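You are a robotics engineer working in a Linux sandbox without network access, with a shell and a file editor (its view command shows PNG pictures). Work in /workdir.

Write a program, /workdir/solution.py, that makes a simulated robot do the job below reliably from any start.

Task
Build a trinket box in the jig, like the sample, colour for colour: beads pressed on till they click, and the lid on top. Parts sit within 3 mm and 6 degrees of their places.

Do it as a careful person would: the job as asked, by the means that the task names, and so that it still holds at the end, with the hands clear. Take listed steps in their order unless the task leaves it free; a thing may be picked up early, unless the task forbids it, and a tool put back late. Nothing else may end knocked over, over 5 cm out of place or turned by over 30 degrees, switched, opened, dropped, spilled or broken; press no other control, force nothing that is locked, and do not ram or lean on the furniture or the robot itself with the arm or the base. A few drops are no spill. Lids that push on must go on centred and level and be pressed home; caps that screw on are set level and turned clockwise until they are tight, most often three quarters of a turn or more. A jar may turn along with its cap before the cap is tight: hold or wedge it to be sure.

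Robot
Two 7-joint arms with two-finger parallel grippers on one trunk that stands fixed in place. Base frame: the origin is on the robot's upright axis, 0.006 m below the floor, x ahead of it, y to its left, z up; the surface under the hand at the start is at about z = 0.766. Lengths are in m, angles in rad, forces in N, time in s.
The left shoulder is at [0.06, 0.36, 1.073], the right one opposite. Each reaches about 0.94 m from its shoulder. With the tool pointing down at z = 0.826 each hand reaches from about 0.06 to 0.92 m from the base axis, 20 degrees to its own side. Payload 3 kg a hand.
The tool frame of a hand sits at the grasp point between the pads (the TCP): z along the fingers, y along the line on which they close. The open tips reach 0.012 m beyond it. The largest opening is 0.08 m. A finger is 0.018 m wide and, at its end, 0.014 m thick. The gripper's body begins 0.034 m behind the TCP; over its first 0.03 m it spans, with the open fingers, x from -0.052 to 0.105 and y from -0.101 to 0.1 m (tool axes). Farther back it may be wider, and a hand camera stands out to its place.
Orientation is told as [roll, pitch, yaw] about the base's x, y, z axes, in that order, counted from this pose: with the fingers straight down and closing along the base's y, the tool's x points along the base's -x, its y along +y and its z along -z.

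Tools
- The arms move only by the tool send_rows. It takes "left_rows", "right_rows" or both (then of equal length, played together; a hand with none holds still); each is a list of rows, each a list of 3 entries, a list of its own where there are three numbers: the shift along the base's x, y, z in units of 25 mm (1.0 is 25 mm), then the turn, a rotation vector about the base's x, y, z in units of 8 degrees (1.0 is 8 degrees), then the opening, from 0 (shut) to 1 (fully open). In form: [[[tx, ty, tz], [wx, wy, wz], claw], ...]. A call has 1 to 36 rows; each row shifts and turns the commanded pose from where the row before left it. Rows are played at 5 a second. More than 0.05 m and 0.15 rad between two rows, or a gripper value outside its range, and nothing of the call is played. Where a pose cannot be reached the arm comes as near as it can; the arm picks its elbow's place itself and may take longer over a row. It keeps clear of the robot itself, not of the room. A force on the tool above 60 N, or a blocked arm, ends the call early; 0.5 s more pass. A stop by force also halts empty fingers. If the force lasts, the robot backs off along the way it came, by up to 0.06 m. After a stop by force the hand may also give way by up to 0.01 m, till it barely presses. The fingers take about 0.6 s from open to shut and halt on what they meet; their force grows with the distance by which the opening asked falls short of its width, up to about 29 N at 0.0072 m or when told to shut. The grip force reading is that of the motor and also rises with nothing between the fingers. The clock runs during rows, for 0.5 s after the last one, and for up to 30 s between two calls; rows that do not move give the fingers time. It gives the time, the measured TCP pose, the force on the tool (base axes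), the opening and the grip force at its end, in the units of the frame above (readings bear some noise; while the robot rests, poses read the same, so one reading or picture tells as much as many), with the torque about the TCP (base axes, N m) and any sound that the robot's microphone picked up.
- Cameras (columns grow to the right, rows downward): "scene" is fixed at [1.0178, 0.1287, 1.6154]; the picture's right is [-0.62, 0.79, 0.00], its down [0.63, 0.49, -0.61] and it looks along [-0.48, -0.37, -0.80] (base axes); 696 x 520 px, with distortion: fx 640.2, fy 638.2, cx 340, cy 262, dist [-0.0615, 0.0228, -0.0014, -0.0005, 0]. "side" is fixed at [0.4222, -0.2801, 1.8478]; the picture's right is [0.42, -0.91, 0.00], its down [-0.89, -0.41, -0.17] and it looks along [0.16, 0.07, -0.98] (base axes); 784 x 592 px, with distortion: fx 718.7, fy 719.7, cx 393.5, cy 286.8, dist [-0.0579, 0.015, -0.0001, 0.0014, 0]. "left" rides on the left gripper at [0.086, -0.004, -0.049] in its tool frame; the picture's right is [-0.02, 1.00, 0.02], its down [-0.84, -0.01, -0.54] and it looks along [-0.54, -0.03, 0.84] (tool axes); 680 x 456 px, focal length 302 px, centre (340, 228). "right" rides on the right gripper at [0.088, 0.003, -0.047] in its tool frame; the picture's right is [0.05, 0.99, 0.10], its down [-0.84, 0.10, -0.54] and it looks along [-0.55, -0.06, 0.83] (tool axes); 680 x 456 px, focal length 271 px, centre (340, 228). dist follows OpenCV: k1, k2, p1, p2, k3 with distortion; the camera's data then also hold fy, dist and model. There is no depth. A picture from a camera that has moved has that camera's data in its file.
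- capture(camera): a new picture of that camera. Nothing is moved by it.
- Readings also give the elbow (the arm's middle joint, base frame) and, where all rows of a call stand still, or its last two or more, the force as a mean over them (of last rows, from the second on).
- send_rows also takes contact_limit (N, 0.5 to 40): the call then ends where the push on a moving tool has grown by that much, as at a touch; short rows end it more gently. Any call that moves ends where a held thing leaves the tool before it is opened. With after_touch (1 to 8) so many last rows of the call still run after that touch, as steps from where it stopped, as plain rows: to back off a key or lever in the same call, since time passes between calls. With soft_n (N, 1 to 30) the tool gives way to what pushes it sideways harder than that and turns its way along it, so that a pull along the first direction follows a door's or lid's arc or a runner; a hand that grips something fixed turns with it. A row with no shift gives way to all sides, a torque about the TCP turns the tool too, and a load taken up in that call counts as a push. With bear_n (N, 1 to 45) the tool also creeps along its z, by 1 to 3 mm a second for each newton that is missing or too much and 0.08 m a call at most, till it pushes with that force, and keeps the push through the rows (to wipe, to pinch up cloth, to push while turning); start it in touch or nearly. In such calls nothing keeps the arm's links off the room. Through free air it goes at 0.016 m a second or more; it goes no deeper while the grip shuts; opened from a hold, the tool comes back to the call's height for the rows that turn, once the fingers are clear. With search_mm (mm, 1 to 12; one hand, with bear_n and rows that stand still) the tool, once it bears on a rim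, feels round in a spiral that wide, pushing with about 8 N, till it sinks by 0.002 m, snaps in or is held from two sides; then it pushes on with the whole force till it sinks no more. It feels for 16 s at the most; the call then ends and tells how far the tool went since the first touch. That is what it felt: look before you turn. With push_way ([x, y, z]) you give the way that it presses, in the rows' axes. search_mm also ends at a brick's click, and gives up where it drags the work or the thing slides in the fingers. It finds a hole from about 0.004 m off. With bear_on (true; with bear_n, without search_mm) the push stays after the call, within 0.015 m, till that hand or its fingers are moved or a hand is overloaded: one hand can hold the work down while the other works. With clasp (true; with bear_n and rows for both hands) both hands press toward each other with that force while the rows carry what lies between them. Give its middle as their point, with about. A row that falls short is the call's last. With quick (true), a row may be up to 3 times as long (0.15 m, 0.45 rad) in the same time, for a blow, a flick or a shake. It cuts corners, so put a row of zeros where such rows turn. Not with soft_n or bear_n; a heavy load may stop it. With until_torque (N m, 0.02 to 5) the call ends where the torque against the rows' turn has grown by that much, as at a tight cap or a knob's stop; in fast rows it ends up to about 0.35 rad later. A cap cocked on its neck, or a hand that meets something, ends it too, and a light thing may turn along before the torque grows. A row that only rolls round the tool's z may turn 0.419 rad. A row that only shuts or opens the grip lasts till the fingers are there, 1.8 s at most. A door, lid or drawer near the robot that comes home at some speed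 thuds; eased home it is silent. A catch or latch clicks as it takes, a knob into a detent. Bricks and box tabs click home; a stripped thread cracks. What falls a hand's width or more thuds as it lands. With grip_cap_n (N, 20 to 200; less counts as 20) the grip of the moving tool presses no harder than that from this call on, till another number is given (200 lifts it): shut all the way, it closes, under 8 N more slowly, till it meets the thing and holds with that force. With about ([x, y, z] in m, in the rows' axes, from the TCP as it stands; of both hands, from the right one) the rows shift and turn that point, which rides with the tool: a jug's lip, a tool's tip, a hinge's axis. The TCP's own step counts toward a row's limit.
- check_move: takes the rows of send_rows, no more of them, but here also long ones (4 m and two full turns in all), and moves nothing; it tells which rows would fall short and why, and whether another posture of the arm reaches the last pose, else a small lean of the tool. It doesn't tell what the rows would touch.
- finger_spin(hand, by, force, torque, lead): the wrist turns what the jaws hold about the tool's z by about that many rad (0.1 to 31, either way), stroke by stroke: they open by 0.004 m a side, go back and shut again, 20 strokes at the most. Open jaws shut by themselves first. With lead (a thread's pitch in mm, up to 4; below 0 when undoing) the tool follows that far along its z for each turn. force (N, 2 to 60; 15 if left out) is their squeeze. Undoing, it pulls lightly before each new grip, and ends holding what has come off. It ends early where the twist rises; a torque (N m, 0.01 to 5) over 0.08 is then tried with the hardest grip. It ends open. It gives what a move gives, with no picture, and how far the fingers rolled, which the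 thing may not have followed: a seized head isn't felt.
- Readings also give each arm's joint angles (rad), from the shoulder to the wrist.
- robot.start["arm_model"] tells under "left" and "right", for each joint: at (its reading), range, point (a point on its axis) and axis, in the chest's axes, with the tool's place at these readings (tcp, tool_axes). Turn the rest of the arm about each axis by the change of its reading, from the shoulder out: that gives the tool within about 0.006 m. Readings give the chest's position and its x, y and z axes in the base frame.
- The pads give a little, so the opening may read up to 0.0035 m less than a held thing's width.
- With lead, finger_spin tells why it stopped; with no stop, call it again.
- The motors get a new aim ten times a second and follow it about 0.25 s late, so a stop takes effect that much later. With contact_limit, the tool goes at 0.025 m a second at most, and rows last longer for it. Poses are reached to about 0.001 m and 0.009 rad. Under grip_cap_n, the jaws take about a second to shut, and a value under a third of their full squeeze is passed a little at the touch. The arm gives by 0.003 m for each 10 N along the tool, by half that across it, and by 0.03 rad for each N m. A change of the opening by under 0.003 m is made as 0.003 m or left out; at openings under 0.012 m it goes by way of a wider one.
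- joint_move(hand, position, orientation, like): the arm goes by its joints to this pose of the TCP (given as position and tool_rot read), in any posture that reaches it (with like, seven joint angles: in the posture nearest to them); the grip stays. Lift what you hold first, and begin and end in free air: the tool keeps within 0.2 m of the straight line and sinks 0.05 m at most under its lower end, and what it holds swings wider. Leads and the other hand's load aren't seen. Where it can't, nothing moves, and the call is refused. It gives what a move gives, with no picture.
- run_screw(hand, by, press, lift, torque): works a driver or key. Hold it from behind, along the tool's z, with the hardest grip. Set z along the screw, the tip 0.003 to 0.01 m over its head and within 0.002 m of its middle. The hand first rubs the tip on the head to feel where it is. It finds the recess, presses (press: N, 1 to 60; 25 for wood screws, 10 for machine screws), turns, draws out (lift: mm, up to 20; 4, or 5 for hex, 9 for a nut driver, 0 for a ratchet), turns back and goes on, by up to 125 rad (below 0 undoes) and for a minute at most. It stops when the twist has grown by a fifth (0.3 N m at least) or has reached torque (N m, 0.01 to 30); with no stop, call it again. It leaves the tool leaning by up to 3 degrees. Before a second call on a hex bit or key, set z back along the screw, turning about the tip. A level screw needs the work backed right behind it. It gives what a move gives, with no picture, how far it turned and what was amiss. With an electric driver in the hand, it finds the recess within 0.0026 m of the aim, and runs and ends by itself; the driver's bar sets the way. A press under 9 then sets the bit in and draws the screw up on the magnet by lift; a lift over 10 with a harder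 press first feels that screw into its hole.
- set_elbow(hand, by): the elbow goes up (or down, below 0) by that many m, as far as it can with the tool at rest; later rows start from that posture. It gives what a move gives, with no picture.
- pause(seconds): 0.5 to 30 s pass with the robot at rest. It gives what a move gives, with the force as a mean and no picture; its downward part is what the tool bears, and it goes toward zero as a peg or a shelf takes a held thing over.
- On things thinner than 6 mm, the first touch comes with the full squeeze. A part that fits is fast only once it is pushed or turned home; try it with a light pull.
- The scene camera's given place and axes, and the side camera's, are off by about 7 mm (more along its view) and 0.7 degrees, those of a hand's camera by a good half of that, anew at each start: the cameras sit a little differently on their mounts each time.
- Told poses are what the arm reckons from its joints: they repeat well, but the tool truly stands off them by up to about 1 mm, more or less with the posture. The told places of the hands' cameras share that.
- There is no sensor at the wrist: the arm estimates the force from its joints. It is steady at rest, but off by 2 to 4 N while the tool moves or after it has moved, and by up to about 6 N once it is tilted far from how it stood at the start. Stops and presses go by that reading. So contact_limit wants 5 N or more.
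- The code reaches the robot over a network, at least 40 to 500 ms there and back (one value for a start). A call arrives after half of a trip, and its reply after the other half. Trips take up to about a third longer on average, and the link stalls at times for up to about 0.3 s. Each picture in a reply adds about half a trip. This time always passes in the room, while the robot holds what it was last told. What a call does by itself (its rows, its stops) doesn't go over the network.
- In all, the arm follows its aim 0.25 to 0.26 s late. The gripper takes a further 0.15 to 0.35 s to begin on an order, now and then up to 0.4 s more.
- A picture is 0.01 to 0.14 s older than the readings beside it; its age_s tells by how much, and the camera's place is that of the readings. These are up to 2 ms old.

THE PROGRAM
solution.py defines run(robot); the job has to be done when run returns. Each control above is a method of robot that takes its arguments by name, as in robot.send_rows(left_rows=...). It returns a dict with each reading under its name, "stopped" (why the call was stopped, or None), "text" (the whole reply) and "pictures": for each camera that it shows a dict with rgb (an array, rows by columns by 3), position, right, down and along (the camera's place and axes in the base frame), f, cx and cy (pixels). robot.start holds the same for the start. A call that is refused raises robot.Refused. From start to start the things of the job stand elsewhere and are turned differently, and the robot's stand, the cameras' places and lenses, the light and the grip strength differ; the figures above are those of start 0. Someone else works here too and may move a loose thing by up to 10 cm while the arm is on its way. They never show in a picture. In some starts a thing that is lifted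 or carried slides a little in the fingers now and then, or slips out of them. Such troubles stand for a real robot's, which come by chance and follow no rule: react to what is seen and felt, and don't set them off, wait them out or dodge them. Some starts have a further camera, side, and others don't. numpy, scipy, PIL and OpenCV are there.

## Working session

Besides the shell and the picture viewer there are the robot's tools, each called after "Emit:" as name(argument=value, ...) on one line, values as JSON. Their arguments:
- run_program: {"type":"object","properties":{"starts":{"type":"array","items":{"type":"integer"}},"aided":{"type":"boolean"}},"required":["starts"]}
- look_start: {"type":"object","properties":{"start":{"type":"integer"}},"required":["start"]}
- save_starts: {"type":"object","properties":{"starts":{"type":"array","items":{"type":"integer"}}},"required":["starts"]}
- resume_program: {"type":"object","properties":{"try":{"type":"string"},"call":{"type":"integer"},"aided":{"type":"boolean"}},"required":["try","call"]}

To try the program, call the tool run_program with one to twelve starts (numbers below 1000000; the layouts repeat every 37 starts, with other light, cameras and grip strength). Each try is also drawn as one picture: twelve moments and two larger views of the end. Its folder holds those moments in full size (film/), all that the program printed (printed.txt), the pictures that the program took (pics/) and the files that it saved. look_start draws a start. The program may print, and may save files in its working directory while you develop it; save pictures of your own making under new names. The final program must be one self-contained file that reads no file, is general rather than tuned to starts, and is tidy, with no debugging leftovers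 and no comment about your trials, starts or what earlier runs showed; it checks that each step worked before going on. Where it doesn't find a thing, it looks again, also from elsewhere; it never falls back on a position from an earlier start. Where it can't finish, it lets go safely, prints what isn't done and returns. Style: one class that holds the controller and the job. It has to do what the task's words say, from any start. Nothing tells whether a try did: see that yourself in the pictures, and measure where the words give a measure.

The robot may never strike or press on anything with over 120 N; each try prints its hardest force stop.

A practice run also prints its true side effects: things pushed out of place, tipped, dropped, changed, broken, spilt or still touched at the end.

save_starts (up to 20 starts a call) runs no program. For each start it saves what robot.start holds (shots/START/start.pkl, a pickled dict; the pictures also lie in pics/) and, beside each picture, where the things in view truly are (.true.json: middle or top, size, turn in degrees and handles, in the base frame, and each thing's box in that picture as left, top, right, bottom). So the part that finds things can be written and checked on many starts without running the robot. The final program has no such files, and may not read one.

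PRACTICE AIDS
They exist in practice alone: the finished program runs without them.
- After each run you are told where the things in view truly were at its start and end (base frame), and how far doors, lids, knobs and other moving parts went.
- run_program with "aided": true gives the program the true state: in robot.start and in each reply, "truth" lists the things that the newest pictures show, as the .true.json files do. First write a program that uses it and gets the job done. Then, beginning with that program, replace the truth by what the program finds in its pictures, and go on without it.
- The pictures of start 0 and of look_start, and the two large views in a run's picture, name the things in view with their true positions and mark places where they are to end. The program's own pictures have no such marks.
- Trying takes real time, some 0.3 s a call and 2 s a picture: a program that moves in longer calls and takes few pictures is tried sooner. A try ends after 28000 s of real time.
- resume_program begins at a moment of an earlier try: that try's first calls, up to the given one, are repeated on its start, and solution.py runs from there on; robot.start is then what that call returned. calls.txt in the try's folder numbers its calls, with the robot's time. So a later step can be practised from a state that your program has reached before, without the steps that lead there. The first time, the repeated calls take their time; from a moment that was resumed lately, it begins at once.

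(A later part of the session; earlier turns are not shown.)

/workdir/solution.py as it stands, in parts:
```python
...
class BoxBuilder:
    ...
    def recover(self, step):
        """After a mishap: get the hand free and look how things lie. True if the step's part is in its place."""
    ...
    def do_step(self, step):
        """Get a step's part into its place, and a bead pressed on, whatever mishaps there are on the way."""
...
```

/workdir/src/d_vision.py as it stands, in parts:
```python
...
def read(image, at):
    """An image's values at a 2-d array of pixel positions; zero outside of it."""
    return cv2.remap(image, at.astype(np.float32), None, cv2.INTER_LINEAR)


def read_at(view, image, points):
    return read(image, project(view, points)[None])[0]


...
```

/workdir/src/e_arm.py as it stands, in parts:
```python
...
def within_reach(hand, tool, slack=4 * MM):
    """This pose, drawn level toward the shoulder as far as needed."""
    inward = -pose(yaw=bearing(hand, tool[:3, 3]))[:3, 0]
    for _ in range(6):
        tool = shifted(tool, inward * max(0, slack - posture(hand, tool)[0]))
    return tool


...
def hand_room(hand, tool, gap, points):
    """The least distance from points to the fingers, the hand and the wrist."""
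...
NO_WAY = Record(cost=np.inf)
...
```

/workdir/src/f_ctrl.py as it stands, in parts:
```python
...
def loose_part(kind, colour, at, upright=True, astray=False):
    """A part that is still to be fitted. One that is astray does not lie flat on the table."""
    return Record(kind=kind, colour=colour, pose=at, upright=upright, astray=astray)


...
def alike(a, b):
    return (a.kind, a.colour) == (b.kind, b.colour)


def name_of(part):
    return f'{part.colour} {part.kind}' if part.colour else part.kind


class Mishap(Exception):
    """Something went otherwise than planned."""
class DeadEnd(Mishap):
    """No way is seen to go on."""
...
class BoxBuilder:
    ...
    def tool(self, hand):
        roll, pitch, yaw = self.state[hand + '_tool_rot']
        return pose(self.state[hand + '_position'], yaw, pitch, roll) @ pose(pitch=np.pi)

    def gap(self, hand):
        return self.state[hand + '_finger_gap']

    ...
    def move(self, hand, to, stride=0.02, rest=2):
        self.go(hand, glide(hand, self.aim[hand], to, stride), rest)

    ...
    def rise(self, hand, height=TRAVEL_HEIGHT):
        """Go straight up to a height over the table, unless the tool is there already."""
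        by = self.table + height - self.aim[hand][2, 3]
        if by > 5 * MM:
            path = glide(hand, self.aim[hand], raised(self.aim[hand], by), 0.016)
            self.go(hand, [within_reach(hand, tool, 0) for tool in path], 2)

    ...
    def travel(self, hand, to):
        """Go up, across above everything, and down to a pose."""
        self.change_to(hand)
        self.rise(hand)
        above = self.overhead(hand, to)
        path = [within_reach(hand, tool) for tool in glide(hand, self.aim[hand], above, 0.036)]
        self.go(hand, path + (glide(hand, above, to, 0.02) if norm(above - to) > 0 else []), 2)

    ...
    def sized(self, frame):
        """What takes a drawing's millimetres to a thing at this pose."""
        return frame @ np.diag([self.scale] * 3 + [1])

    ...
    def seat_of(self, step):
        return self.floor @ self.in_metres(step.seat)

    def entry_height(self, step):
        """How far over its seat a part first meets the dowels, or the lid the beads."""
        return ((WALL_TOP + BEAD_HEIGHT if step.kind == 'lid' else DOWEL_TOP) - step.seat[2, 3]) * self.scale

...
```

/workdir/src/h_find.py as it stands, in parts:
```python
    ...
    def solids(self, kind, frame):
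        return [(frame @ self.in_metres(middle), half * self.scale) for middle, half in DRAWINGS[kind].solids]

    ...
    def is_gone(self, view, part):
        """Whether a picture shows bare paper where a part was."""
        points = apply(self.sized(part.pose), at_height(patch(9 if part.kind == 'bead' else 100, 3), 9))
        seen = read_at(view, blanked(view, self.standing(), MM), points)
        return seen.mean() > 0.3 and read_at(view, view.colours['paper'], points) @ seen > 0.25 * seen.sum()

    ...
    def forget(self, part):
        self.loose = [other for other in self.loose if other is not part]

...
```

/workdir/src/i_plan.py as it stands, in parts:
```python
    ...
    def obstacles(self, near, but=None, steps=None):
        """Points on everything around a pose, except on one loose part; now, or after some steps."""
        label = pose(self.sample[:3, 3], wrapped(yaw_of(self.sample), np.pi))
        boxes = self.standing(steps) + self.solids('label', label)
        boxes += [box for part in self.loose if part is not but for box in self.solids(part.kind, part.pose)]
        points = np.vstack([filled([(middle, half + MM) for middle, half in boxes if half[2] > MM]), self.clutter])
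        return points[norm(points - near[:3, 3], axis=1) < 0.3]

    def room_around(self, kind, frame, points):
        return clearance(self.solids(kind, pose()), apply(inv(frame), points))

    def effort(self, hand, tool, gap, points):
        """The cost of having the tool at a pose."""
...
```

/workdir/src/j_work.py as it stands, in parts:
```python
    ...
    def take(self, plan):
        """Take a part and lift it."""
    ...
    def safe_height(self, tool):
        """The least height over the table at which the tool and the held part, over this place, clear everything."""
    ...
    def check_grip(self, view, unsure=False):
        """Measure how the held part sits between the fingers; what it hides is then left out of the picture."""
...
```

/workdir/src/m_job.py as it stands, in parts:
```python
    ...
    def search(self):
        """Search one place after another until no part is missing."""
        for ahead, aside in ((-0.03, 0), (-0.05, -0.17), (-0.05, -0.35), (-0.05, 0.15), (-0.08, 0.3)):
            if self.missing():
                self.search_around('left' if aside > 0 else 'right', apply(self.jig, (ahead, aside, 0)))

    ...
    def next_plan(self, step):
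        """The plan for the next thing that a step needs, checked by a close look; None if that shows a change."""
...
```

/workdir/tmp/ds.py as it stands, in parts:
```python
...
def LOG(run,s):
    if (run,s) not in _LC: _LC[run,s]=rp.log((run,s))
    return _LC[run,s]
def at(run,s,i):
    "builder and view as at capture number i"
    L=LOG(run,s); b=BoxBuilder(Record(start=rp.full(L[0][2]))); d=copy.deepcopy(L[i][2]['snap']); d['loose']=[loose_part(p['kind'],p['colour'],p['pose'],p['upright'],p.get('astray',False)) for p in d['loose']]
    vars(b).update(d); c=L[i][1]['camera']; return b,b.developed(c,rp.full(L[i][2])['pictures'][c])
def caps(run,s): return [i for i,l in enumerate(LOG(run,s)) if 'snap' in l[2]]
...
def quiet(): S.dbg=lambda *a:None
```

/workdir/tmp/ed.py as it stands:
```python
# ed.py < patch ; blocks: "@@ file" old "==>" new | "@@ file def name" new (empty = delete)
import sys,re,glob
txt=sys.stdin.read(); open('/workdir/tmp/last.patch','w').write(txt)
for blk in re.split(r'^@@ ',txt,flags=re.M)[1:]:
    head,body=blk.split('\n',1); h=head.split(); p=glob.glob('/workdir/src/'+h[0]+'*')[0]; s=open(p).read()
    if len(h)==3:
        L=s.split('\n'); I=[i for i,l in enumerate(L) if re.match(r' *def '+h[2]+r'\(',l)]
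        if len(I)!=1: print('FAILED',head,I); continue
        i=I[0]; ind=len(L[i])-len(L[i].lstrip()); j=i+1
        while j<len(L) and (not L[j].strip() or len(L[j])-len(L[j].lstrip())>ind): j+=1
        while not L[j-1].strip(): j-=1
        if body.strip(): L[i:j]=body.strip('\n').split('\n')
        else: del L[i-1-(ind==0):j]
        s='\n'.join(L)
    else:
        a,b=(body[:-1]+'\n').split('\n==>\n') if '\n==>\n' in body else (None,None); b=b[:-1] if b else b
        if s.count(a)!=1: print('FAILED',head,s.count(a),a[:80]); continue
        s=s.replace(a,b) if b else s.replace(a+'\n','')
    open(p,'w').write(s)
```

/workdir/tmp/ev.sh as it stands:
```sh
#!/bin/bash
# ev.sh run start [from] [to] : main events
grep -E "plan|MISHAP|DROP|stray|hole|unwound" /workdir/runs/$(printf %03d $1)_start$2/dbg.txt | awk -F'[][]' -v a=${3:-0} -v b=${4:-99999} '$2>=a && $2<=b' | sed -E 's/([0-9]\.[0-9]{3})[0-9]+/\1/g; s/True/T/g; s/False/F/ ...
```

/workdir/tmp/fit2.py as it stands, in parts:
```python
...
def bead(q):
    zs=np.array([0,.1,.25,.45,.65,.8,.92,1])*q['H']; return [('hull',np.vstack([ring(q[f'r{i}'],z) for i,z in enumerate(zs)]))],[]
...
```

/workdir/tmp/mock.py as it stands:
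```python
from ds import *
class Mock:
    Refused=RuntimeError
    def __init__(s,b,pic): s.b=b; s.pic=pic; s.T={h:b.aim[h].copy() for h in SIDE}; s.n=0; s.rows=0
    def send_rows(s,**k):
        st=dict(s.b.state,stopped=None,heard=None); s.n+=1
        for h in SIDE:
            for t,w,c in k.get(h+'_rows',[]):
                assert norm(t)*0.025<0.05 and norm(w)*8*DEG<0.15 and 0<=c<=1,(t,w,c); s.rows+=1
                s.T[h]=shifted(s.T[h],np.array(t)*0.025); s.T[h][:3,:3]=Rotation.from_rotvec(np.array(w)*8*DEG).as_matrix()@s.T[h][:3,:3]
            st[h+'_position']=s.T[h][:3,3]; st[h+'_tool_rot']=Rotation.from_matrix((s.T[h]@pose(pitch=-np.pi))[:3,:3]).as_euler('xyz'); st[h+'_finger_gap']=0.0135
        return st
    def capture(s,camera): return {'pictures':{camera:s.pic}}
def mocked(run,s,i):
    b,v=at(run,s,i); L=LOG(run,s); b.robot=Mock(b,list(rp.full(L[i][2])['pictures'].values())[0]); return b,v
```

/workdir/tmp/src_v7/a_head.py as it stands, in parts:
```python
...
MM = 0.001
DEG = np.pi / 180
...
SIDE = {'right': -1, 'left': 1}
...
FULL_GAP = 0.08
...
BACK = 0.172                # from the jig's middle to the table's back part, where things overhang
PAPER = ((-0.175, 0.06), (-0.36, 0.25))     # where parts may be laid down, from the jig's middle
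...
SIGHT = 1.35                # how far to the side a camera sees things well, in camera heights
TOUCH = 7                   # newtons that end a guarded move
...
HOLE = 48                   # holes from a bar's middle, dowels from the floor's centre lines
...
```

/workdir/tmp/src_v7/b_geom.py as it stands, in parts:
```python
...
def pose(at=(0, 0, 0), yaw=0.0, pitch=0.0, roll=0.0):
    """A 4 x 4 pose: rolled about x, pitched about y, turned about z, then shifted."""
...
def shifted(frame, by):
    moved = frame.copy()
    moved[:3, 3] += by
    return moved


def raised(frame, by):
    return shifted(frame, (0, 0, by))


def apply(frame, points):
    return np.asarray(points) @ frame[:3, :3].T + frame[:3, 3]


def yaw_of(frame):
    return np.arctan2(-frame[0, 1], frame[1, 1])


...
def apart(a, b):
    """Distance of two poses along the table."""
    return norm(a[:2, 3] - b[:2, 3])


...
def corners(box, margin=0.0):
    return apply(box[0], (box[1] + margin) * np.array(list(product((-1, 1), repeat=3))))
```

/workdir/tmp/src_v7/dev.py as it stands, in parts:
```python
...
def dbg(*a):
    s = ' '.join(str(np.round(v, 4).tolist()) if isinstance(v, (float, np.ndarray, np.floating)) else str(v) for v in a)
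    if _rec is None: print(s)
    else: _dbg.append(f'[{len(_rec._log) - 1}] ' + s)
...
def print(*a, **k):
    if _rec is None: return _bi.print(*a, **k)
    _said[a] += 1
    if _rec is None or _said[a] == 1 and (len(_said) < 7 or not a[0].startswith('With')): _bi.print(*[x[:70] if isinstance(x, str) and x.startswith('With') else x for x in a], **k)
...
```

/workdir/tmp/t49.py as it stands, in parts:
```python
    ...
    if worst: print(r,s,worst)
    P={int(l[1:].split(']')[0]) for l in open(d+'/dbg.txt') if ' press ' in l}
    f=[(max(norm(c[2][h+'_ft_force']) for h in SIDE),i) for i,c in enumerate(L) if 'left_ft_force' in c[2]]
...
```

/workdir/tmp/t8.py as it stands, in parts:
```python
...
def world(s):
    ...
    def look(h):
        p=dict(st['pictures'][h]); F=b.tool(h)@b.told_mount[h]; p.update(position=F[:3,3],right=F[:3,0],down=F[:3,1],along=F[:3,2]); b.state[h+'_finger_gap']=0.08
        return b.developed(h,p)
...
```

View /workdir/tmp/m.png

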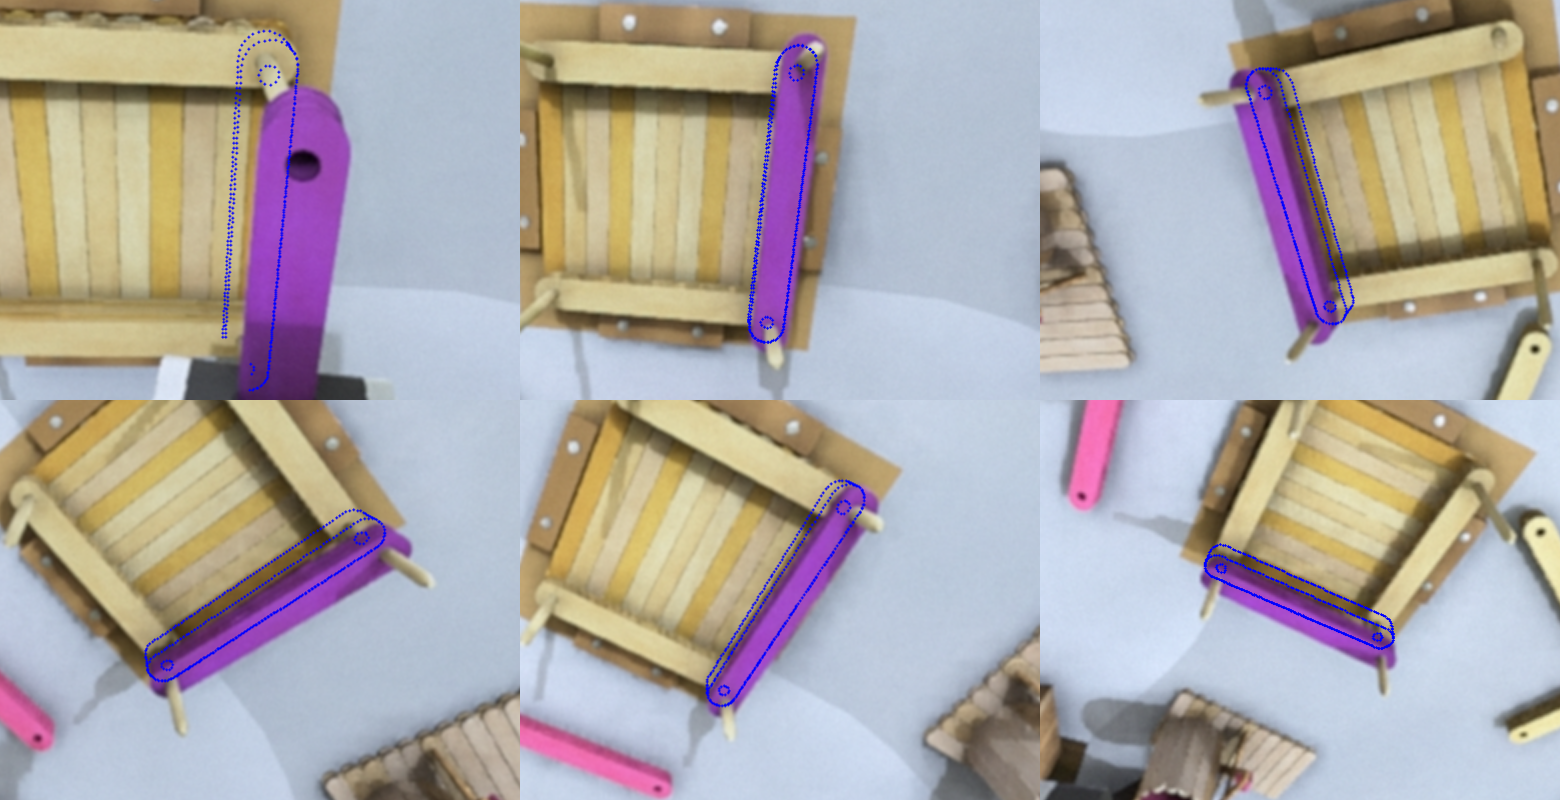

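```bash
cd /workdir; grep -n "push_home\|is_stuck" src/*.py; cat tmp/resume.py; ls tmp/body*.py tmp/b*.py 2>/dev/null; cat src/dev.py | head -52
```

```text
# resume.py body.py run:start:snapcall ... : dev solution that takes the builder's state from a snapshot and runs body(b)
from ds import *
import base64,zlib,subprocess
D=[]
for a in sys.argv[2:]:
    run,s,i=map(int,a.split(':')); L=LOG(run,s); d=dict(L[i][2]['snap']); d.pop('state')
    d['told_mount']=BoxBuilder(Record(start=rp.full(L[0][2]))).told_mount; d['tag']=a; d['clutter']=d['clutter'].astype(np.float32); D.append(d)
open('/workdir/tmp/_res.py','w').write(f'''
import base64,zlib
def _plain_run(robot):
    st=robot.pause(seconds=0.5)
    b=BoxBuilder(Record(start=dict(st,pictures={{h:robot.capture(camera=h)['pictures'][h] for h in SIDE}}))); b.robot=robot
    D=_pickle.loads(zlib.decompress(base64.b64decode({base64.b64encode(zlib.compress(pickle.dumps(D)))!r})))
    d=min(D,key=lambda d:sum(norm(d['aim'][h]-b.tool(h)) for h in SIDE)); d['loose']=[loose_part(p['kind'],p['colour'],p['pose'],p['upright'],p.get('astray',False)) for p in d['loose']]
    vars(b).update(d); body(b)
'''+open(sys.argv[1]).read())
subprocess.run(['/workdir/build.sh','src/dev.py','tmp/_res.py'])
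tmp/b1.py
tmp/ba5.py
tmp/base.py
tmp/body.py
tmp/body.py
tmp/body_tip.py
tmp/body_tip.py


import pickle as _pickle, time as _time
class _Recorder:
    def __init__(s, robot):
        s._r = robot; s.start = robot.start; s.Refused = robot.Refused; s._log = [('start', {}, s._slim(robot.start))]
    def _slim(s, o):
        o = dict(o); o['pictures'] = {c: {k: v for k, v in p.items() if k != 'rgb'} for c, p in o.get('pictures', {}).items()}; return o
    def __getattr__(s, name):
        def call(**kw):
            o = getattr(s._r, name)(**kw); s._log.append((name, kw, s._slim(o))); return o
        return call
_plain_run = run
def run(robot):
    global _rec
    _rec = _Recorder(robot); t = _time.time(); c = _time.process_time()
    _sys.monitoring.use_tool_id(1, 'cov'); _sys.monitoring.register_callback(1, _sys.monitoring.events.LINE, _on_line); _sys.monitoring.set_events(1, _sys.monitoring.events.LINE)
    try: _plain_run(_rec)
    finally:
        _sys.monitoring.set_events(1, 0)
        _pickle.dump(_rec._log, open('log.pkl', 'wb')); open('dbg.txt', 'w').write('\n'.join(_dbg) + '\n'); open('cover.txt', 'w').write('\n'.join(_cover)); print('real', round(_time.time() - t), 'cpu', round(_time.process_time() - c))
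_dbg = []; _rec = None
def dbg(*a):
    s = ' '.join(str(np.round(v, 4).tolist()) if isinstance(v, (float, np.ndarray, np.floating)) else str(v) for v in a)
    if _rec is None: print(s)
    else: _dbg.append(f'[{len(_rec._log) - 1}] ' + s)
import copy as _copy
_plain_look = BoxBuilder.look
def _snap(b):
    d = {k: v for k, v in vars(b).items() if k in ('mount', 'scale', 'table', 'jig', 'floor', 'sample', 'held', 'built', 'steps', 'jig_for', 'claw', 'aim', 'working')}
    d = _copy.deepcopy(d); d['loose'] = [dict(vars(p)) for p in b.loose]; d['clutter'] = b.clutter
    d['state'] = {k: v for k, v in b.state.items() if k != 'pictures'}
    return d
def _look(b, camera):
    v = _plain_look(b, camera)
    if _rec is not None: _rec._log[-1][2]['snap'] = _snap(b)
    elif hasattr(b.robot, 'L') and isinstance(b.robot.L, list): b.robot.L[b.robot.i][2]['snap'] = _snap(b)
    return v
BoxBuilder.look = _look
import builtins as _bi
_said = Counter()
def print(*a, **k):
    if _rec is None: return _bi.print(*a, **k)
    _said[a] += 1
    if _rec is None or _said[a] == 1 and (len(_said) < 7 or not a[0].startswith('With')): _bi.print(*[x[:70] if isinstance(x, str) and x.startswith('With') else x for x in a], **k)
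import sys as _sys, linecache as _lc
_cover = set()
def _on_line(code, n):
    if code.co_filename.endswith('solution.py'): _cover.add(code.co_qualname.split('.<')[0].split('.')[-1] + ':' + _lc.getline(code.co_filename, n).strip())
    return _sys.monitoring.DISABLE
```

```bash
cd /workdir/tmp && sh ev.sh 26 129 390; echo; sh ev.sh 26 131 230 | cut -c1-100
```

```text
[408] hole 0.033 0.937 [-0.968,0.205,0.139]
[408] plan 11 bead fit left (0,2,0,0) 0.0 [0.490,-0.187] T F F
[438] plan 12 lid fit right (10,14,0,0) 0.0 [0.723,-0.510] T F F
[441] MISHAP the lid is not as it was
[448] MISHAP no lid can be taken
[453] plan 12 lid fit right (0,14,0,0) 4.0 [0.798,-0.561] T F F
[459] MISHAP stopped in row 8 (right hand): the held thing left the tool; the commanded pose is now the measur
[465] plan 12 lid fit right (25,14,0,150) 6.1 [0.786,-0.562] T F F

[236] plan 7 pink bar fit right (0,2,8,0) 0.0 [0.652,0.152] T F F
[257] hole 0.018 0.97 [-0.402,-0.904,0.139]
[257] plan 8 bead fit right (8,2,0,0) 0.0 [0.736,0.010] T F F
[265] MISHAP stopped in row 10 (right hand): the held thing left the tool; the commanded pose is now
[281] stray bead None 0.652 [0.826,-0.02,0.775] 43.854 0.0
[281] plan 8 bead lay left (20,7.5,0,0) 34.2 [0.826,-0.02] T T F
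[284] MISHAP the bead is not as it was
[300] stray bead None 0.499 [0.826,-0.020,0.775] 48.159 0.0
[300] plan 8 bead lay left (20,7.5,0,0) 34.8 [0.826,-0.020] T T F
[302] MISHAP the bead is not as it was
[318] stray bead None 0.488 [0.826,-0.020,0.776] 19.005 0.0
[318] plan 8 bead lay left (20,7.5,0,0) 34.5 [0.826,-0.020] T T F
[320] MISHAP the bead is not as it was
[336] stray bead None 0.504 [0.826,-0.020,0.775] 49.255 0.0
[336] plan 8 bead lay left (20,7.5,0,0) 35.0 [0.826,-0.020] T T F
[359] hole 0.804 0.824 [0.5,-0.866,0.0]
[359] plan 8 bead turn right (-22,2,-3,0) 0.2 [0.704,0.067] F F F
[382] hole 0.002 0.976 [-0.104,-0.994,0.0]
[382] plan 8 bead fit right (8,2,0,0) 0.0 [0.696,0.079] T F F
[388] MISHAP stopped in row 5 (right hand): the held thing left the tool; the commanded pose is now 
[404] hole 0.439 0.741 [-0.205,0.968,0.139]
[404] plan 8 bead lay left (0,2,0,0) 7.4 [0.706,0.071] F F F
[406] unwound None [-0.086,-0.679,-0.099,2.793,-0.075,1.026,-0.124]
[420] unwound None [-0.082,-0.681,-0.099,2.796,-0.077,1.023,-0.117]
[430] hole 0.098 0.976 [0.0,0.0,1.0]
[430] plan 8 bead fit right (8,2,0,0) 0.0 [0.619,0.029] T F F
[468] hole 0.072 0.960 [0.968,-0.205,-0.139]
[468] plan 9 bead fit right (0,2,0,0) 0.0 [0.675,-0.197] T F F
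[507] hole 0.679 0.725 [-0.984,-0.103,0.139]
[507] plan 10 bead turn left (-22,2,-3,0) 0.1 [0.698,0.075] F F F
[509] unwound None [-0.086,-0.677,-0.099,2.793,-0.072,1.028,-0.127]
[524] unwound None [-0.084,-0.679,-0.099,2.793,-0.072,1.026,-0.127]
[534] hole 0.133 0.957 [-0.662,-0.735,0.139]
[534] plan 10 bead fit right (0,2,0,0) 0.0 [0.680,0.076] T F F
[572] hole 0.054 0.972 [-0.941,-0.306,0.139]
[572] plan 11 bead fit right (0,2,0,0) 0.0 [0.594,0.124] T F F
[603] plan 12 lid fit right (10,14,0,0) 0.0 [0.619,-0.286] T F F
[624] unwound None [-0.084,-0.677,-0.101,2.791,-0.072,1.028,-0.126]
```

```bash
cd /workdir/tmp && cat > t52.py <<'E'
from ds import *
quiet()
L=LOG(26,131)
for i in list(range(282,286))+[301,302,303,319,320,321]+list(range(337,343)):
    o=L[i][2]; print(i,L[i][0][:4],o.get('left_position'),np.degrees(o.get('left_tool_rot')).round(),o.get('left_ft_force'),str(o.get('stopped'))[:60],o['left_joint angles'])
print()
for i in [c for c in caps(26,129) if 437<c<454]:
    b,v=at(26,129,i); print(i,[(name_of(p),(p.pose[:3,3]*1000).round(),round(yaw_of(p.pose)/DEG),p.astray) for p in b.loose],[(t['centre'],t['yaw']) for t in LOG(26,129)[i][2]['truth'] if 'lid' in t['name']])
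E
python3 t52.py | cut -c1-240
```

```text
282 send [0.3807, 0.4197, 1.0353] [-0.  0.  0.] [1.0, 0.3, -1.5] None [0.033, -0.686, -0.216, 2.786, -0.154, 1.038, -0.058]
283 send [0.8259, -0.0205, 0.8795] [-21.  19.  67.] [1.4, 2.1, -1.4] None [0.419, 1.103, 0.009, 0.948, 0.438, 0.744, 1.372]
284 send [0.826, -0.0207, 0.8303] [-21.  19.  67.] [1.4, 3.5, 1.6] stopped in row 13 (left hand): the force on the tool changed [0.415, 1.206, 0.021, 0.887, 0.442, 0.703, 1.353]
285 send [0.8259, -0.0209, 0.8303] [-21.  19.  67.] [1.9, 2.9, 0.5] None [0.415, 1.206, 0.021, 0.887, 0.442, 0.703, 1.353]
301 send [0.8269, -0.0201, 0.8793] [-21.  19.  71.] [-0.5, 0.8, 0.2] None [0.419, 1.093, 0.016, 0.974, 0.401, 0.702, 1.47]
302 send [0.8276, -0.0202, 0.8298] [-21.  19.  71.] [1.5, 3.0, -0.3] stopped in row 13 (left hand): the force on the tool changed [0.415, 1.197, 0.028, 0.911, 0.405, 0.663, 1.45]
303 send [0.8277, -0.0204, 0.8306] [-21.  19.  71.] [1.4, 2.7, -0.3] None [0.415, 1.196, 0.028, 0.913, 0.405, 0.661, 1.45]
319 send [0.826, -0.021, 0.8796] [-21.  19.  72.] [0.4, 2.3, -1.3] None [0.414, 1.091, 0.028, 0.976, 0.382, 0.7, 1.487]
320 send [0.827, -0.0208, 0.8307] [-21.  19.  72.] [1.9, 1.2, -0.2] stopped in row 13 (left hand): the force on the tool changed [0.414, 1.192, 0.037, 0.918, 0.387, 0.656, 1.477]
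321 send [0.8269, -0.0211, 0.8307] [-21.  19.  72.] [1.8, 1.2, -0.4] None [0.414, 1.192, 0.037, 0.92, 0.387, 0.654, 1.477]
337 send [0.8264, -0.0208, 0.8793] [-21.  19.  72.] [0.2, 2.3, -1.5] None [0.414, 1.089, 0.028, 0.981, 0.377, 0.693, 1.496]
338 send [0.8264, -0.0202, 0.819] [-21.  19.  72.] [1.8, 3.5, -0.8] None [0.412, 1.215, 0.042, 0.909, 0.382, 0.644, 1.473]AttributeError: 'NoneType' object has no attribute 'degrees'

The above exception was the direct cause of the following exception:

Traceback (most recent call last):
  File "/workdir/tmp/t52.py", line 5, in <module>
    o=L[i][2]; print(i,L[i][0][:4],o.get('left_position'),np.degrees(o.get('left_tool_rot')).round(),o.get('left_ft_force'),str(o.get('stopped'))[:60],o['left_joint angles'])
                                                          ~~~~~~~~~~^^^^^^^^^^^^^^^^^^^^^^^^
TypeError: loop of ufunc does not support argument 0 of type NoneType which has no callable degrees method
```

```bash
cd /workdir/tmp && cat > t52.py <<'E'
from ds import *
quiet()
L=LOG(26,131)
for i in (284,302,320): print(L[i][2]['stopped'][:230], len(L[i][1]['left_rows']))
b,v=at(26,131,339); bead=[p for p in b.loose if p.astray][0]; P=b.obstacles(bead.pose,bead); T=b.tool('left')
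print([round(hand_room('left',raised(T,dz*MM),b.gap('left'),P)*1000,1) for dz in range(30,-31,-5)])
for i in (340,341,342): print(i,L[i][2]['stopped'],L[i][2]['left_position'],L[i][2]['left_ft_force'])
print()
for i in [c for c in caps(26,129) if 437<c<454]:
    b,v=at(26,129,i); print(i,[(name_of(p),(p.pose[:3,3]*1000).round(),round(yaw_of(p.pose)/DEG),p.astray) for p in b.loose],[(t['centre'],t['yaw']) for t in LOG(26,129)[i][2]['truth'] if 'lid' in t['name']])
# how often do guarded moves stop in the first (free) stage
import glob
n=0;k=[]
for d in sorted(glob.glob('../runs/02[01456]_*')):
    run,s=int(d.split('/')[-1][:3]),int(d.split('start')[1]); L=rp.log((run,s))
    for i,(name,kw,o) in enumerate(L):
        if 'contact_limit' in kw:
            rows=kw.get('left_rows') or kw['right_rows']; dz=sum(r[0][2] for r in rows)*25
            if -62<dz<-58 and rows[0][2]>0 :
                n+=1
                if o['stopped']: k.append((run,s,i,o['stopped'][:18]))
print(n,k)
E
python3 t52.py | cut -c1-400
```

```text
stopped in row 13 (left hand): the force on the tool changed by as much as was asked; the commanded pose now lies on the row's line, as far along as the tool got 15
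stopped in row 13 (left hand): the force on the tool changed by as much as was asked; the commanded pose now lies on the row's line, as far along as the tool got 15
stopped in row 13 (left hand): the force on the tool changed by as much as was asked; the commanded pose now lies on the row's line, as far along as the tool got 15
[np.float64(4.9), np.float64(2.2), np.float64(1.8), np.float64(1.7), np.float64(0.8), np.float64(1.0), np.float64(1.2), np.float64(1.4), np.float64(1.2), np.float64(1.0), np.float64(0.6), np.float64(0.7), np.float64(1.5)]
340 None [0.8257, -0.0208, 0.7891] [2.4, 2.4, -0.7]
341 None [0.8259, -0.0207, 0.7894] [2.1, 2.6, 0.5]
342 None [0.8266, -0.0203, 0.8612] [-0.1, 0.9, -1.0]

438 [('lid', array([ 724., -509.,  749.]), 4, False)] [([0.724, -0.51, 0.764], 3.0)]
441 [('lid', array([ 723., -511.,  749.]), 3, False)] [([0.798, -0.561, 0.764], 4.0)]
445 [('lid', array([ 723., -511.,  749.]), 3, False)] [([0.798, -0.561, 0.764], 4.0)]
448 [('lid', array([ 798., -561.,  749.]), 5, False)] [([0.798, -0.561, 0.764], 4.0)]
451 [('lid', array([ 798., -561.,  749.]), 5, False)] [([0.798, -0.561, 0.764], 4.0)]
453 [('lid', array([ 798., -562.,  749.]), 5, False)] [([0.798, -0.561, 0.764], 4.0)]
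983 [(26, 131, 284, 'stopped in row 13 '), (26, 131, 302, 'stopped in row 13 '), (26, 131, 320, 'stopped in row 13 ')]
```

```bash
cd /workdir/tmp; cat t8.py; cat > t53.py <<'E'
from ds import *
import glob,re
quiet()
for d in sorted(glob.glob('../runs/02[01456]_*')+glob.glob('../runs/01[479]_*')):
    run,s=int(d.split('/')[-1][:3]),int(d.split('start')[1])
    m=re.search(r'\[(\d+)\] MISHAP the (\w+) is not as it was',open(d+'/dbg.txt').read())
    if not m: continue
    i=int(m[1]); L=rp.log((run,s)); C=[j for j,l in enumerate(L) if 'snap' in l[2]]; j=[c for c in C if c<i][-1]; jig=L[j][2]['snap']['jig']
    A={(t['name'],tuple(t['centre'])):t for c in C if c<=j and c>j-12 for t in L[c][2].get('truth',[]) if m[2] in t['name']}
    B={(t['name'],tuple(t['centre'])):t for c in C if i<=c<i+7 for t in L[c][2].get('truth',[]) if m[2] in t['name']}
    hand=L[j][2]['snap']['working']; p=np.array(L[i][2][hand+'_position'])
    if not A: continue
    a=min(A.values(),key=lambda t:norm(np.array(t['centre'])[:2]-p[:2])); new=[t for k,t in B.items() if k not in A and t['name']==a['name'] and norm(np.subtract(t['centre'],a['centre']))<0.11]
    for t in new[:1]: print(run,s,m[2],(apply(inv(jig),a['centre'])[:2]*1000).round(),(apply(inv(jig),t['centre'])[:2]*1000).round(),round(norm(np.subtract(t['centre'],a['centre']))*1000),t['yaw']-a['yaw'])
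E
python3 t53.py
```

```text
from mock import *
def world(s):
    b=BoxBuilder(Record(start=tr.load(s))); T=tr.things(s); x,y,a=tr.jig(s)
    bar=[t for t in T if 'bar' in t['name']][0]; b.table=bar['foot_top_z'][0]; b.scale=bar['size'][0]/114
    b.jig=b.floor=pose((x,y,b.table),wrapped(a*DEG,np.pi))
    b.sample=b.jig@pose((-0.012,0.347,0.005))
    for t in T:
        k=[k for k,w in(('bar','drilled'),('bead','bead'),('lid','knobbed')) if w in t['name']]
        if k: b.loose.append(loose_part(k[0],t['name'].split()[0] if k[0]=='bar' else None,pose((*t['centre'][:2],b.table),t['yaw']*DEG)))
        if 'sample' in t['name']: b.sample=pose((*t['centre'][:2],b.table+0.005),(t['yaw']+90)*DEG)@pose((0.019,0,0))
    b.clutter=filled([block((0.135,0.2),(-0.07,0.05),(0,0.085),b.jig),block((0.175,0.2),(-0.55,0.22),(0,0.085),b.jig)],0.012)
    b.steps=[Record(kind='bar',colour=c,seat=bar_seat(l,sd)) for l,c in enumerate(COLOURS) for sd in(-1,1)]+[Record(kind='bead',colour=None,seat=x) for x in BEAD_SEATS]+[Record(kind='lid',colour=None,seat=LID_SEAT)]
    return b
def cover(s):
    b=world(s); st=tr.load(s); b.robot=Mock(b,None); V=[]
    def look(h):
        p=dict(st['pictures'][h]); F=b.tool(h)@b.told_mount[h]; p.update(position=F[:3,3],right=F[:3,0],down=F[:3,1],along=F[:3,2]); b.state[h+'_finger_gap']=0.08
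        return b.developed(h,p)
    b.look=look; b.notice=lambda v:None
    for h in SIDE: V+=b.survey(h)
    n=[(sum(b.in_sight(v,p.kind,p.pose) for v in V),p) for p in b.loose]
    return [k for k,p in n],[(p.kind,(apply(inv(b.jig),p.pose[:3,3])[:2]*1000).round().tolist()) for k,p in n if k==0]
if __name__=='__main__':
  for s in map(int,sys.argv[1:]):
    b=world(s); t0=time.time(); out=[]
    for p in b.loose: p.astray=b.gets_walled_in(p)
    out.append(f'{time.time()-t0:.0f}s')
    for i,st in enumerate(b.steps):
        F=b.fittings(st); C=[p for p in b.loose if alike(p,st)]
        if not F: out.append(f'{i}:NOFIT')
        if F and C:
          for k in range(4):
            P=b.plan_for([p for p in b.loose if p.astray],[]) or b.plan_for(C,F)
            if not P: out.append(f'{i}:NONE'); break
            pl=min(P,key=lambda plan: plan.cost + 10 * apart(plan.part.pose, b.seat_of(st)))
            if pl.action=='fit':
                f=pl.way
                if f.slide>0.004 or pl.cost>3 or f.cost>2 or st.kind=='bead' and pl.grip.name[0]>8: out.append(f'{i}:{pl.hand[0]}{pl.grip.name[0]},{pl.grip.name[2]} c{pl.cost:.0f}/{f.cost:.0f}'+(f' s{f.slide*1000:.0f}' if f.slide else '')+(f' R{tilt_of(f.tilt)/DEG:.0f}' if f.rolled else ''))
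                b.forget(pl.part); break
            if pl.part.astray: out.append('early lay'); pl.part.astray=False
            if pl.action=='lay': out.append(f'{i}:lay {pl.hand[0]}{pl.grip.name[0]} c{pl.cost:.0f}'); pl.part.pose=pl.put.part
            else: out.append(f'{i}:drag c{pl.cost:.0f} {pl.hand[0]}{(pl.shift[:2]*1000).round().astype(int).tolist()}'); pl.part.pose=shifted(pl.part.pose,pl.shift)
        b.built.append(st)
    print(s,f'{time.time()-t0:.0f}s',cover(s)[1] or '',' | '.join(out),flush=True)Traceback (most recent call last):
  File "/workdir/tmp/t53.py", line 11, in <module>
    hand=L[j][2]['snap']['working']; p=np.array(L[i][2][hand+'_position'])
                                                ~~~~~~~^^^^^^^^^^^^^^^^^^
KeyError: 'right_position'
```

```bash
cd /workdir/tmp && sed -i "s/p=np.array(L\[i\]\[2\]\[hand+'_position'\])/p=np.array([L[k][2][hand+'_position'] for k in (i-1,i) if hand+'_position' in L[k][2]][-1])/" t53.py && python3 t53.py
```

```text
14 10 lid [-140. -228.] [-149. -280.] 53 -5.0
14 19 bar [  13. -361.] [  99. -343.] 88 -3.0
17 16 bar [-145. -263.] [ -96. -322.] 77 -3.0
17 2 bar [  1. 123.] [ 76. 106.] 77 1.0
17 21 bar [ -18. -331.] [  -6. -277.] 55 0.0
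17 24 bar [-159.  154.] [-176.  211.] 59 1.0
17 5 bar [  73. -275.] [ 113. -218.] 70 -3.0
17 8 bar [ -21. -131.] [ -36. -176.] 48 0.0
19 38 bar [-126. -195.] [ -37. -209.] 90 3.0
20 37 bar [  38. -352.] [  -7. -270.] 94 4.0
20 47 bar [-37. 204.] [  8. 162.] 61 -1.0
20 51 bar [  13. -356.] [ -23. -395.] 53 -2.0
21 57 bar [  78. -360.] [ 137. -425.] 88 14.0
21 60 bar [-120.   51.] [-115.  102.] 51 4.0
21 61 bar [-130. -184.] [ -49. -214.] 86 0.0
21 75 bar [-106.  131.] [-13. 144.] 99 0.0
21 76 bar [-28. -94.] [-103. -115.] 77 0.0
24 81 bar [-104.   -8.] [-124.   68.] 78 -1.0
24 83 bar [-107.  196.] [-156.  153.] 65 -1.0
24 88 bead [-48. 143.] [-25. 204.] 65 -10.0
24 90 bar [ -25. -137.] [  31. -117.] 60 1.0
25 111 bar [ -9. 246.] [-89. 236.] 81 2.0
25 112 bead [-164.   39.] [-100.  -27.] 92 2.0
25 91 bar [  40. -211.] [  47. -142.] 69 0.0
25 92 bar [ 83. -77.] [  29. -123.] 71 7.0
25 93 bar [  15. -360.] [  26. -413.] 55 0.0
25 94 bar [  45. -173.] [ -49. -190.] 95 0.0
25 96 lid [  56. -280.] [ 112. -241.] 68 -4.0
26 115 bar [  17. -297.] [ -31. -215.] 95 2.0
26 129 lid [  64. -361.] [ 138. -412.] 90 1.0
26 133 bar [-71. 261.] [-102.  188.] 80 359.0
26 150 bar [  33. -211.] [  93. -232.] 64 0.0
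```

```bash
cd /workdir && python3 tmp/ed.py <<'E'
@@ j_ def reach_for
    def reach_for(self, plan):
        """Bring the fingers down to a part, making sure on the way that it is still there."""
        hand, part, tool = plan.hand, plan.part, plan.take.tool
        self.claw[hand] = plan.take.opening / FULL_GAP
        self.travel(hand, raised(tool, 0.09))
        touched = self.lower(hand, raised(tool, 0.03)) > 3 * MM
        if self.is_gone(self.look(hand), part):
            raise Mishap(f'the {part.kind} is not where it was')
        if touched or self.lower(hand, tool) > (7 if part.astray else 3) * MM or apart(self.tool(hand), tool) > 4 * MM:
            self.blocked.append(tool)
            raise Mishap(f'something was in the way to the {part.kind}')
@@ j_
        self.forget(part)
        self.rise(hand, self.safe_height(self.aim[hand]))
        self.check_grip(self.look(hand), unsure=True)
==>
        self.forget(part)
        self.draw_out()
        self.rise(hand, self.safe_height(self.aim[hand]))
        self.check_grip(self.look(hand), unsure=True)

    def draw_out(self):
        """Draw the held part out from under what overhangs the back of the table, so that it can be lifted."""
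        held = self.held
        low = within_reach(held.hand, raised(self.aim[held.hand], 0.022), 0)
        under = self.outline(held.kind, inv(self.jig) @ low @ held.pose)[:, 0].max() - BACK
        out = shifted(low, -(under + 0.015) * self.jig[:3, 0])
        if under > 0 and self.effort(held.hand, out, self.gap(held.hand), self.obstacles(out)) < np.inf:
            self.move(held.hand, low, 0.012, rest=0)
            self.move(held.hand, out, 0.012)
@@ h_
    def standing(self, steps=None):
==>
    def outline(self, kind, frame):
        return np.vstack([corners(box) for box in self.solids(kind, frame)])

    def standing(self, steps=None):
@@ h_
        points = np.vstack([corners(box) for box in self.solids(kind, frame)])
        return (apart(frame, view.frame) < SIGHT * (view.frame[2, 3] - self.table)
                and read_at(view, view.clear, points).min() > 0.5)
==>
        return (apart(frame, view.frame) < SIGHT * (view.frame[2, 3] - self.table)
                and read_at(view, view.clear, self.outline(kind, frame)).min() > 0.5)
@@ i_
                outline = np.vstack([corners(box) for box in self.solids(part.kind, inv(self.jig) @ place)])
                if outline[:, 0].min() > PAPER[0][0] - 0.012 and self.room_around(part.kind, place, near) > 0.012:
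==>
                front = self.outline(part.kind, inv(self.jig) @ place)[:, 0].min()
                if front > PAPER[0][0] - 0.012 and self.room_around(part.kind, place, near) > 0.012:
@@ i_
    def stroke(self, part, points, shift, least_cost):
==>
    def stroke(self, part, points, shift, least_cost=0, offsets=(0, -25, 25, -45, 45)):
@@ i_
product((12, 28, 50), (0, -25, 25, -45, 45), range(0, 360, 18), SIDE)
==>
product((12, 28, 50), offsets, range(0, 360, 18), SIDE)
@@ i_
0.03 * lean + 0.1 * abs(offset)
            for tool
==>
0.03 * lean + 0.1 * abs(offset - offsets[0])
            for tool
@@ j_
    def is_seated(self, hand, step):
==>
    def is_stuck(self, part, step):
        """Whether a part is a step's bar, and hangs on both of its dowels."""
        holes = apply(inv(self.seat_of(step)) @ self.sized(part.pose), [(-HOLE, 0, 0), (HOLE, 0, 0)])
        off = abs(holes[:, :2]) - (HOLE * self.scale, 0)
        return part.kind == 'bar' and part.astray and alike(part, step) and abs(off).max() < 5 * MM

    def push_home(self, bar, step):
        """Free a bar that has stuck aslant on its dowels: push on its higher half with the shut fingertips."""
        seat = self.seat_of(step)
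        down = np.array([0, 0, -np.clip(bar.pose[2, 3] - seat[2, 3], MM, 6 * MM)])
        plan = self.stroke(bar, self.obstacles(seat, bar), down, offsets=np.copysign((16, 8, 26, 0), bar.pose[2, 0]))
        if plan is NO_WAY:
            raise DeadEnd('no hand can push the bar home')
        self.reach_for(plan)
        dbg('plan push', plan.hand, plan.cost, (self.tool(plan.hand) - plan.take.tool)[:3, 3] * 1000, self.state[plan.hand + '_ft_force'])
        self.lower(plan.hand, plan.path[-1], force=2 * TOUCH)
        dbg('pushed', (self.tool(plan.hand) - plan.path[-1])[:3, 3] * 1000, self.state[plan.hand + '_ft_force'], self.state['stopped'])
        self.forget(bar)
        self.rise(plan.hand)
        if not self.is_seated(plan.hand, step):
            raise Mishap('the bar is still stuck')

    def is_seated(self, hand, step):
@@ f_
    def lower(self, hand, to, stride=5 * MM):
==>
    def lower(self, hand, to, stride=5 * MM, force=TOUCH):
@@ f_
contact_limit=TOUCH)
==>
contact_limit=force)
@@ m_
            self.search()
        plan = self.next_plan(step)
==>
            self.search()
        for part in self.loose:
            if self.is_stuck(part, step):
                self.push_home(part, step)
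                return True
        plan = self.next_plan(step)
E
./build.sh src/dev.py; cd tmp; cat > t54.py <<'E'
# push_home feasibility on all layouts
from t8 import *
for s in map(int,sys.argv[1:]):
    b=world(s); out=[]
    for i,st in enumerate(b.steps[:8]):
        seat=b.seat_of(st); r=''
        for h in (4,12,25,40):
          for sg in (-1,1):
            if h*MM>b.entry_height(st)-0.006: continue
            bar=loose_part('bar',st.colour,seat@pose((0,0,h*MM),0,sg*4*DEG),astray=True); assert b.is_stuck(bar,st)
            down=np.array([0,0,-np.clip(h*MM,MM,6*MM)])
            p=b.stroke(bar,b.obstacles(seat,bar),down,offsets=np.copysign((16,8,26,0),bar.pose[2,0]))
            r+='X' if p is NO_WAY else str(min(9,int(p.cost/3)))
        out.append(r); b.built.append(st)
    print(s,*out,flush=True)
E
(python3 t54.py 4 11 0 > a.txt & python3 t54.py 13 17 3 > b.txt; wait); cat a.txt b.txt
```

```text
4 23000000 00000000 000000 000000 000000 000000 0000 0000
11 11000000 00000000 000000 000000 000000 000000 0000 0000
0 00000000 00000000 00000000 00000000 000000 000000 0000 0000
13 23000000 00000000 000000 000000 000000 000000 0000 0000
17 XX242010 00000000 000000 000000 101000 000000 0000 0000
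3 00000000 00000000 000000 000000 000000 000000 0000 0000
```

```bash
cd /workdir/tmp && cat body.py; cat > body.py <<'E'
def body(b):
    step = b.steps[len(b.built)]; b.had_mishap = True
    print(b.recover(step), b.do_step(step))
E
python3 resume.py body.py 26:115:77 26:129:441 && grep -c . ../solution.py; sed -n '76,79p' ../runs/026_start115/calls.txt | cut -c1-80
```

```text
def body(b):
    b.had_mishap=True; step=b.steps[len(b.built)]
    b.recover(step); print(b.do_step(step))
1656
76 213.1 s send_rows
77 213.4 s capture
78 214.6 s send_rows
79 216.8 s send_rows
```

Emit:
resume_program(try="026_start115", call=77, aided=true)

```text
start 115: the program ran to its end; ended at 273 s after 26 calls; force stops 0; side effects: none; picture: runs/027_start115/film.png
truly, at the start (base frame, m): purple drilled bar middle [0.887, -0.316, 0.764], turned -102.0 degrees; purple drilled bar middle [0.846, -0.389, 0.764], turned -84.0 degrees; plain drilled bar middle [0.781, 0.031, 0.764], turned 65.0 degrees; plain drilled bar middle [0.829, 0.094, 0.764], turned -19.0 degrees; green drilled bar middle [0.665, -0.013, 0.764], turned -157.0 degrees; green drilled bar middle [0.75, 0.138, 0.764], turned 4.0 degrees; pink drilled bar middle [0.82, -0.219, 0.764], turned -173.0 degrees; pink drilled bar middle [0.746, -0.458, 0.764], turned 134.0 degrees; knobbed stick lid middle [0.706, -0.256, 0.772], turned -94.0 degrees; corner bead middle [0.712, 0.098, 0.766], turned -170.0 degrees; corner bead middle [0.656, -0.075, 0.766], turned 103.0 degrees; corner bead middle [0.711, -0.166, 0.766], turned -26.0 degrees; corner bead middle [0.619, 0.119, 0.766], turned -51.0 degrees; sample trinket box middle [0.751, 0.242, 0.803], turned -83.0 degrees; cotton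 rag middle [0.735, 0.489, 0.759], its own corners [[0.568, 0.597, 0.76], [0.621, 0.342, 0.761], [0.882, 0.39, 0.759], [0.83, 0.644, 0.761]], 100% lying open
truly, at the end (base frame, m): purple drilled bar middle [0.887, -0.316, 0.764], turned -102.0 degrees; purple drilled bar middle [0.85, -0.09, 0.781], turned 95.0 degrees; plain drilled bar middle [0.781, 0.031, 0.764], turned 65.0 degrees; plain drilled bar middle [0.829, 0.094, 0.764], turned -19.0 degrees; green drilled bar middle [0.665, -0.013, 0.764], turned -157.0 degrees; green drilled bar middle [0.75, 0.138, 0.764], turned 4.0 degrees; pink drilled bar middle [0.82, -0.219, 0.764], turned -173.0 degrees; pink drilled bar middle [0.746, -0.458, 0.764], turned 134.0 degrees; knobbed stick lid middle [0.706, -0.256, 0.772], turned -94.0 degrees; corner bead middle [0.712, 0.098, 0.766], turned -170.0 degrees; corner bead middle [0.656, -0.075, 0.766], turned 103.0 degrees; corner bead middle [0.711, -0.166, 0.766], turned -26.0 degrees; corner bead middle [0.619, 0.119, 0.766], turned -51.0 degrees; dowelled stick floor middle [0.806, -0.094, 0.794], turned -86.0 degrees; pen stand with a star middle [0.996, -0.062, 0.798], turned -91.0 degrees; square stick pot middle [1.059, -0.205, 0.782], turned -159.0 degrees
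False True
real 44 cpu 13
```

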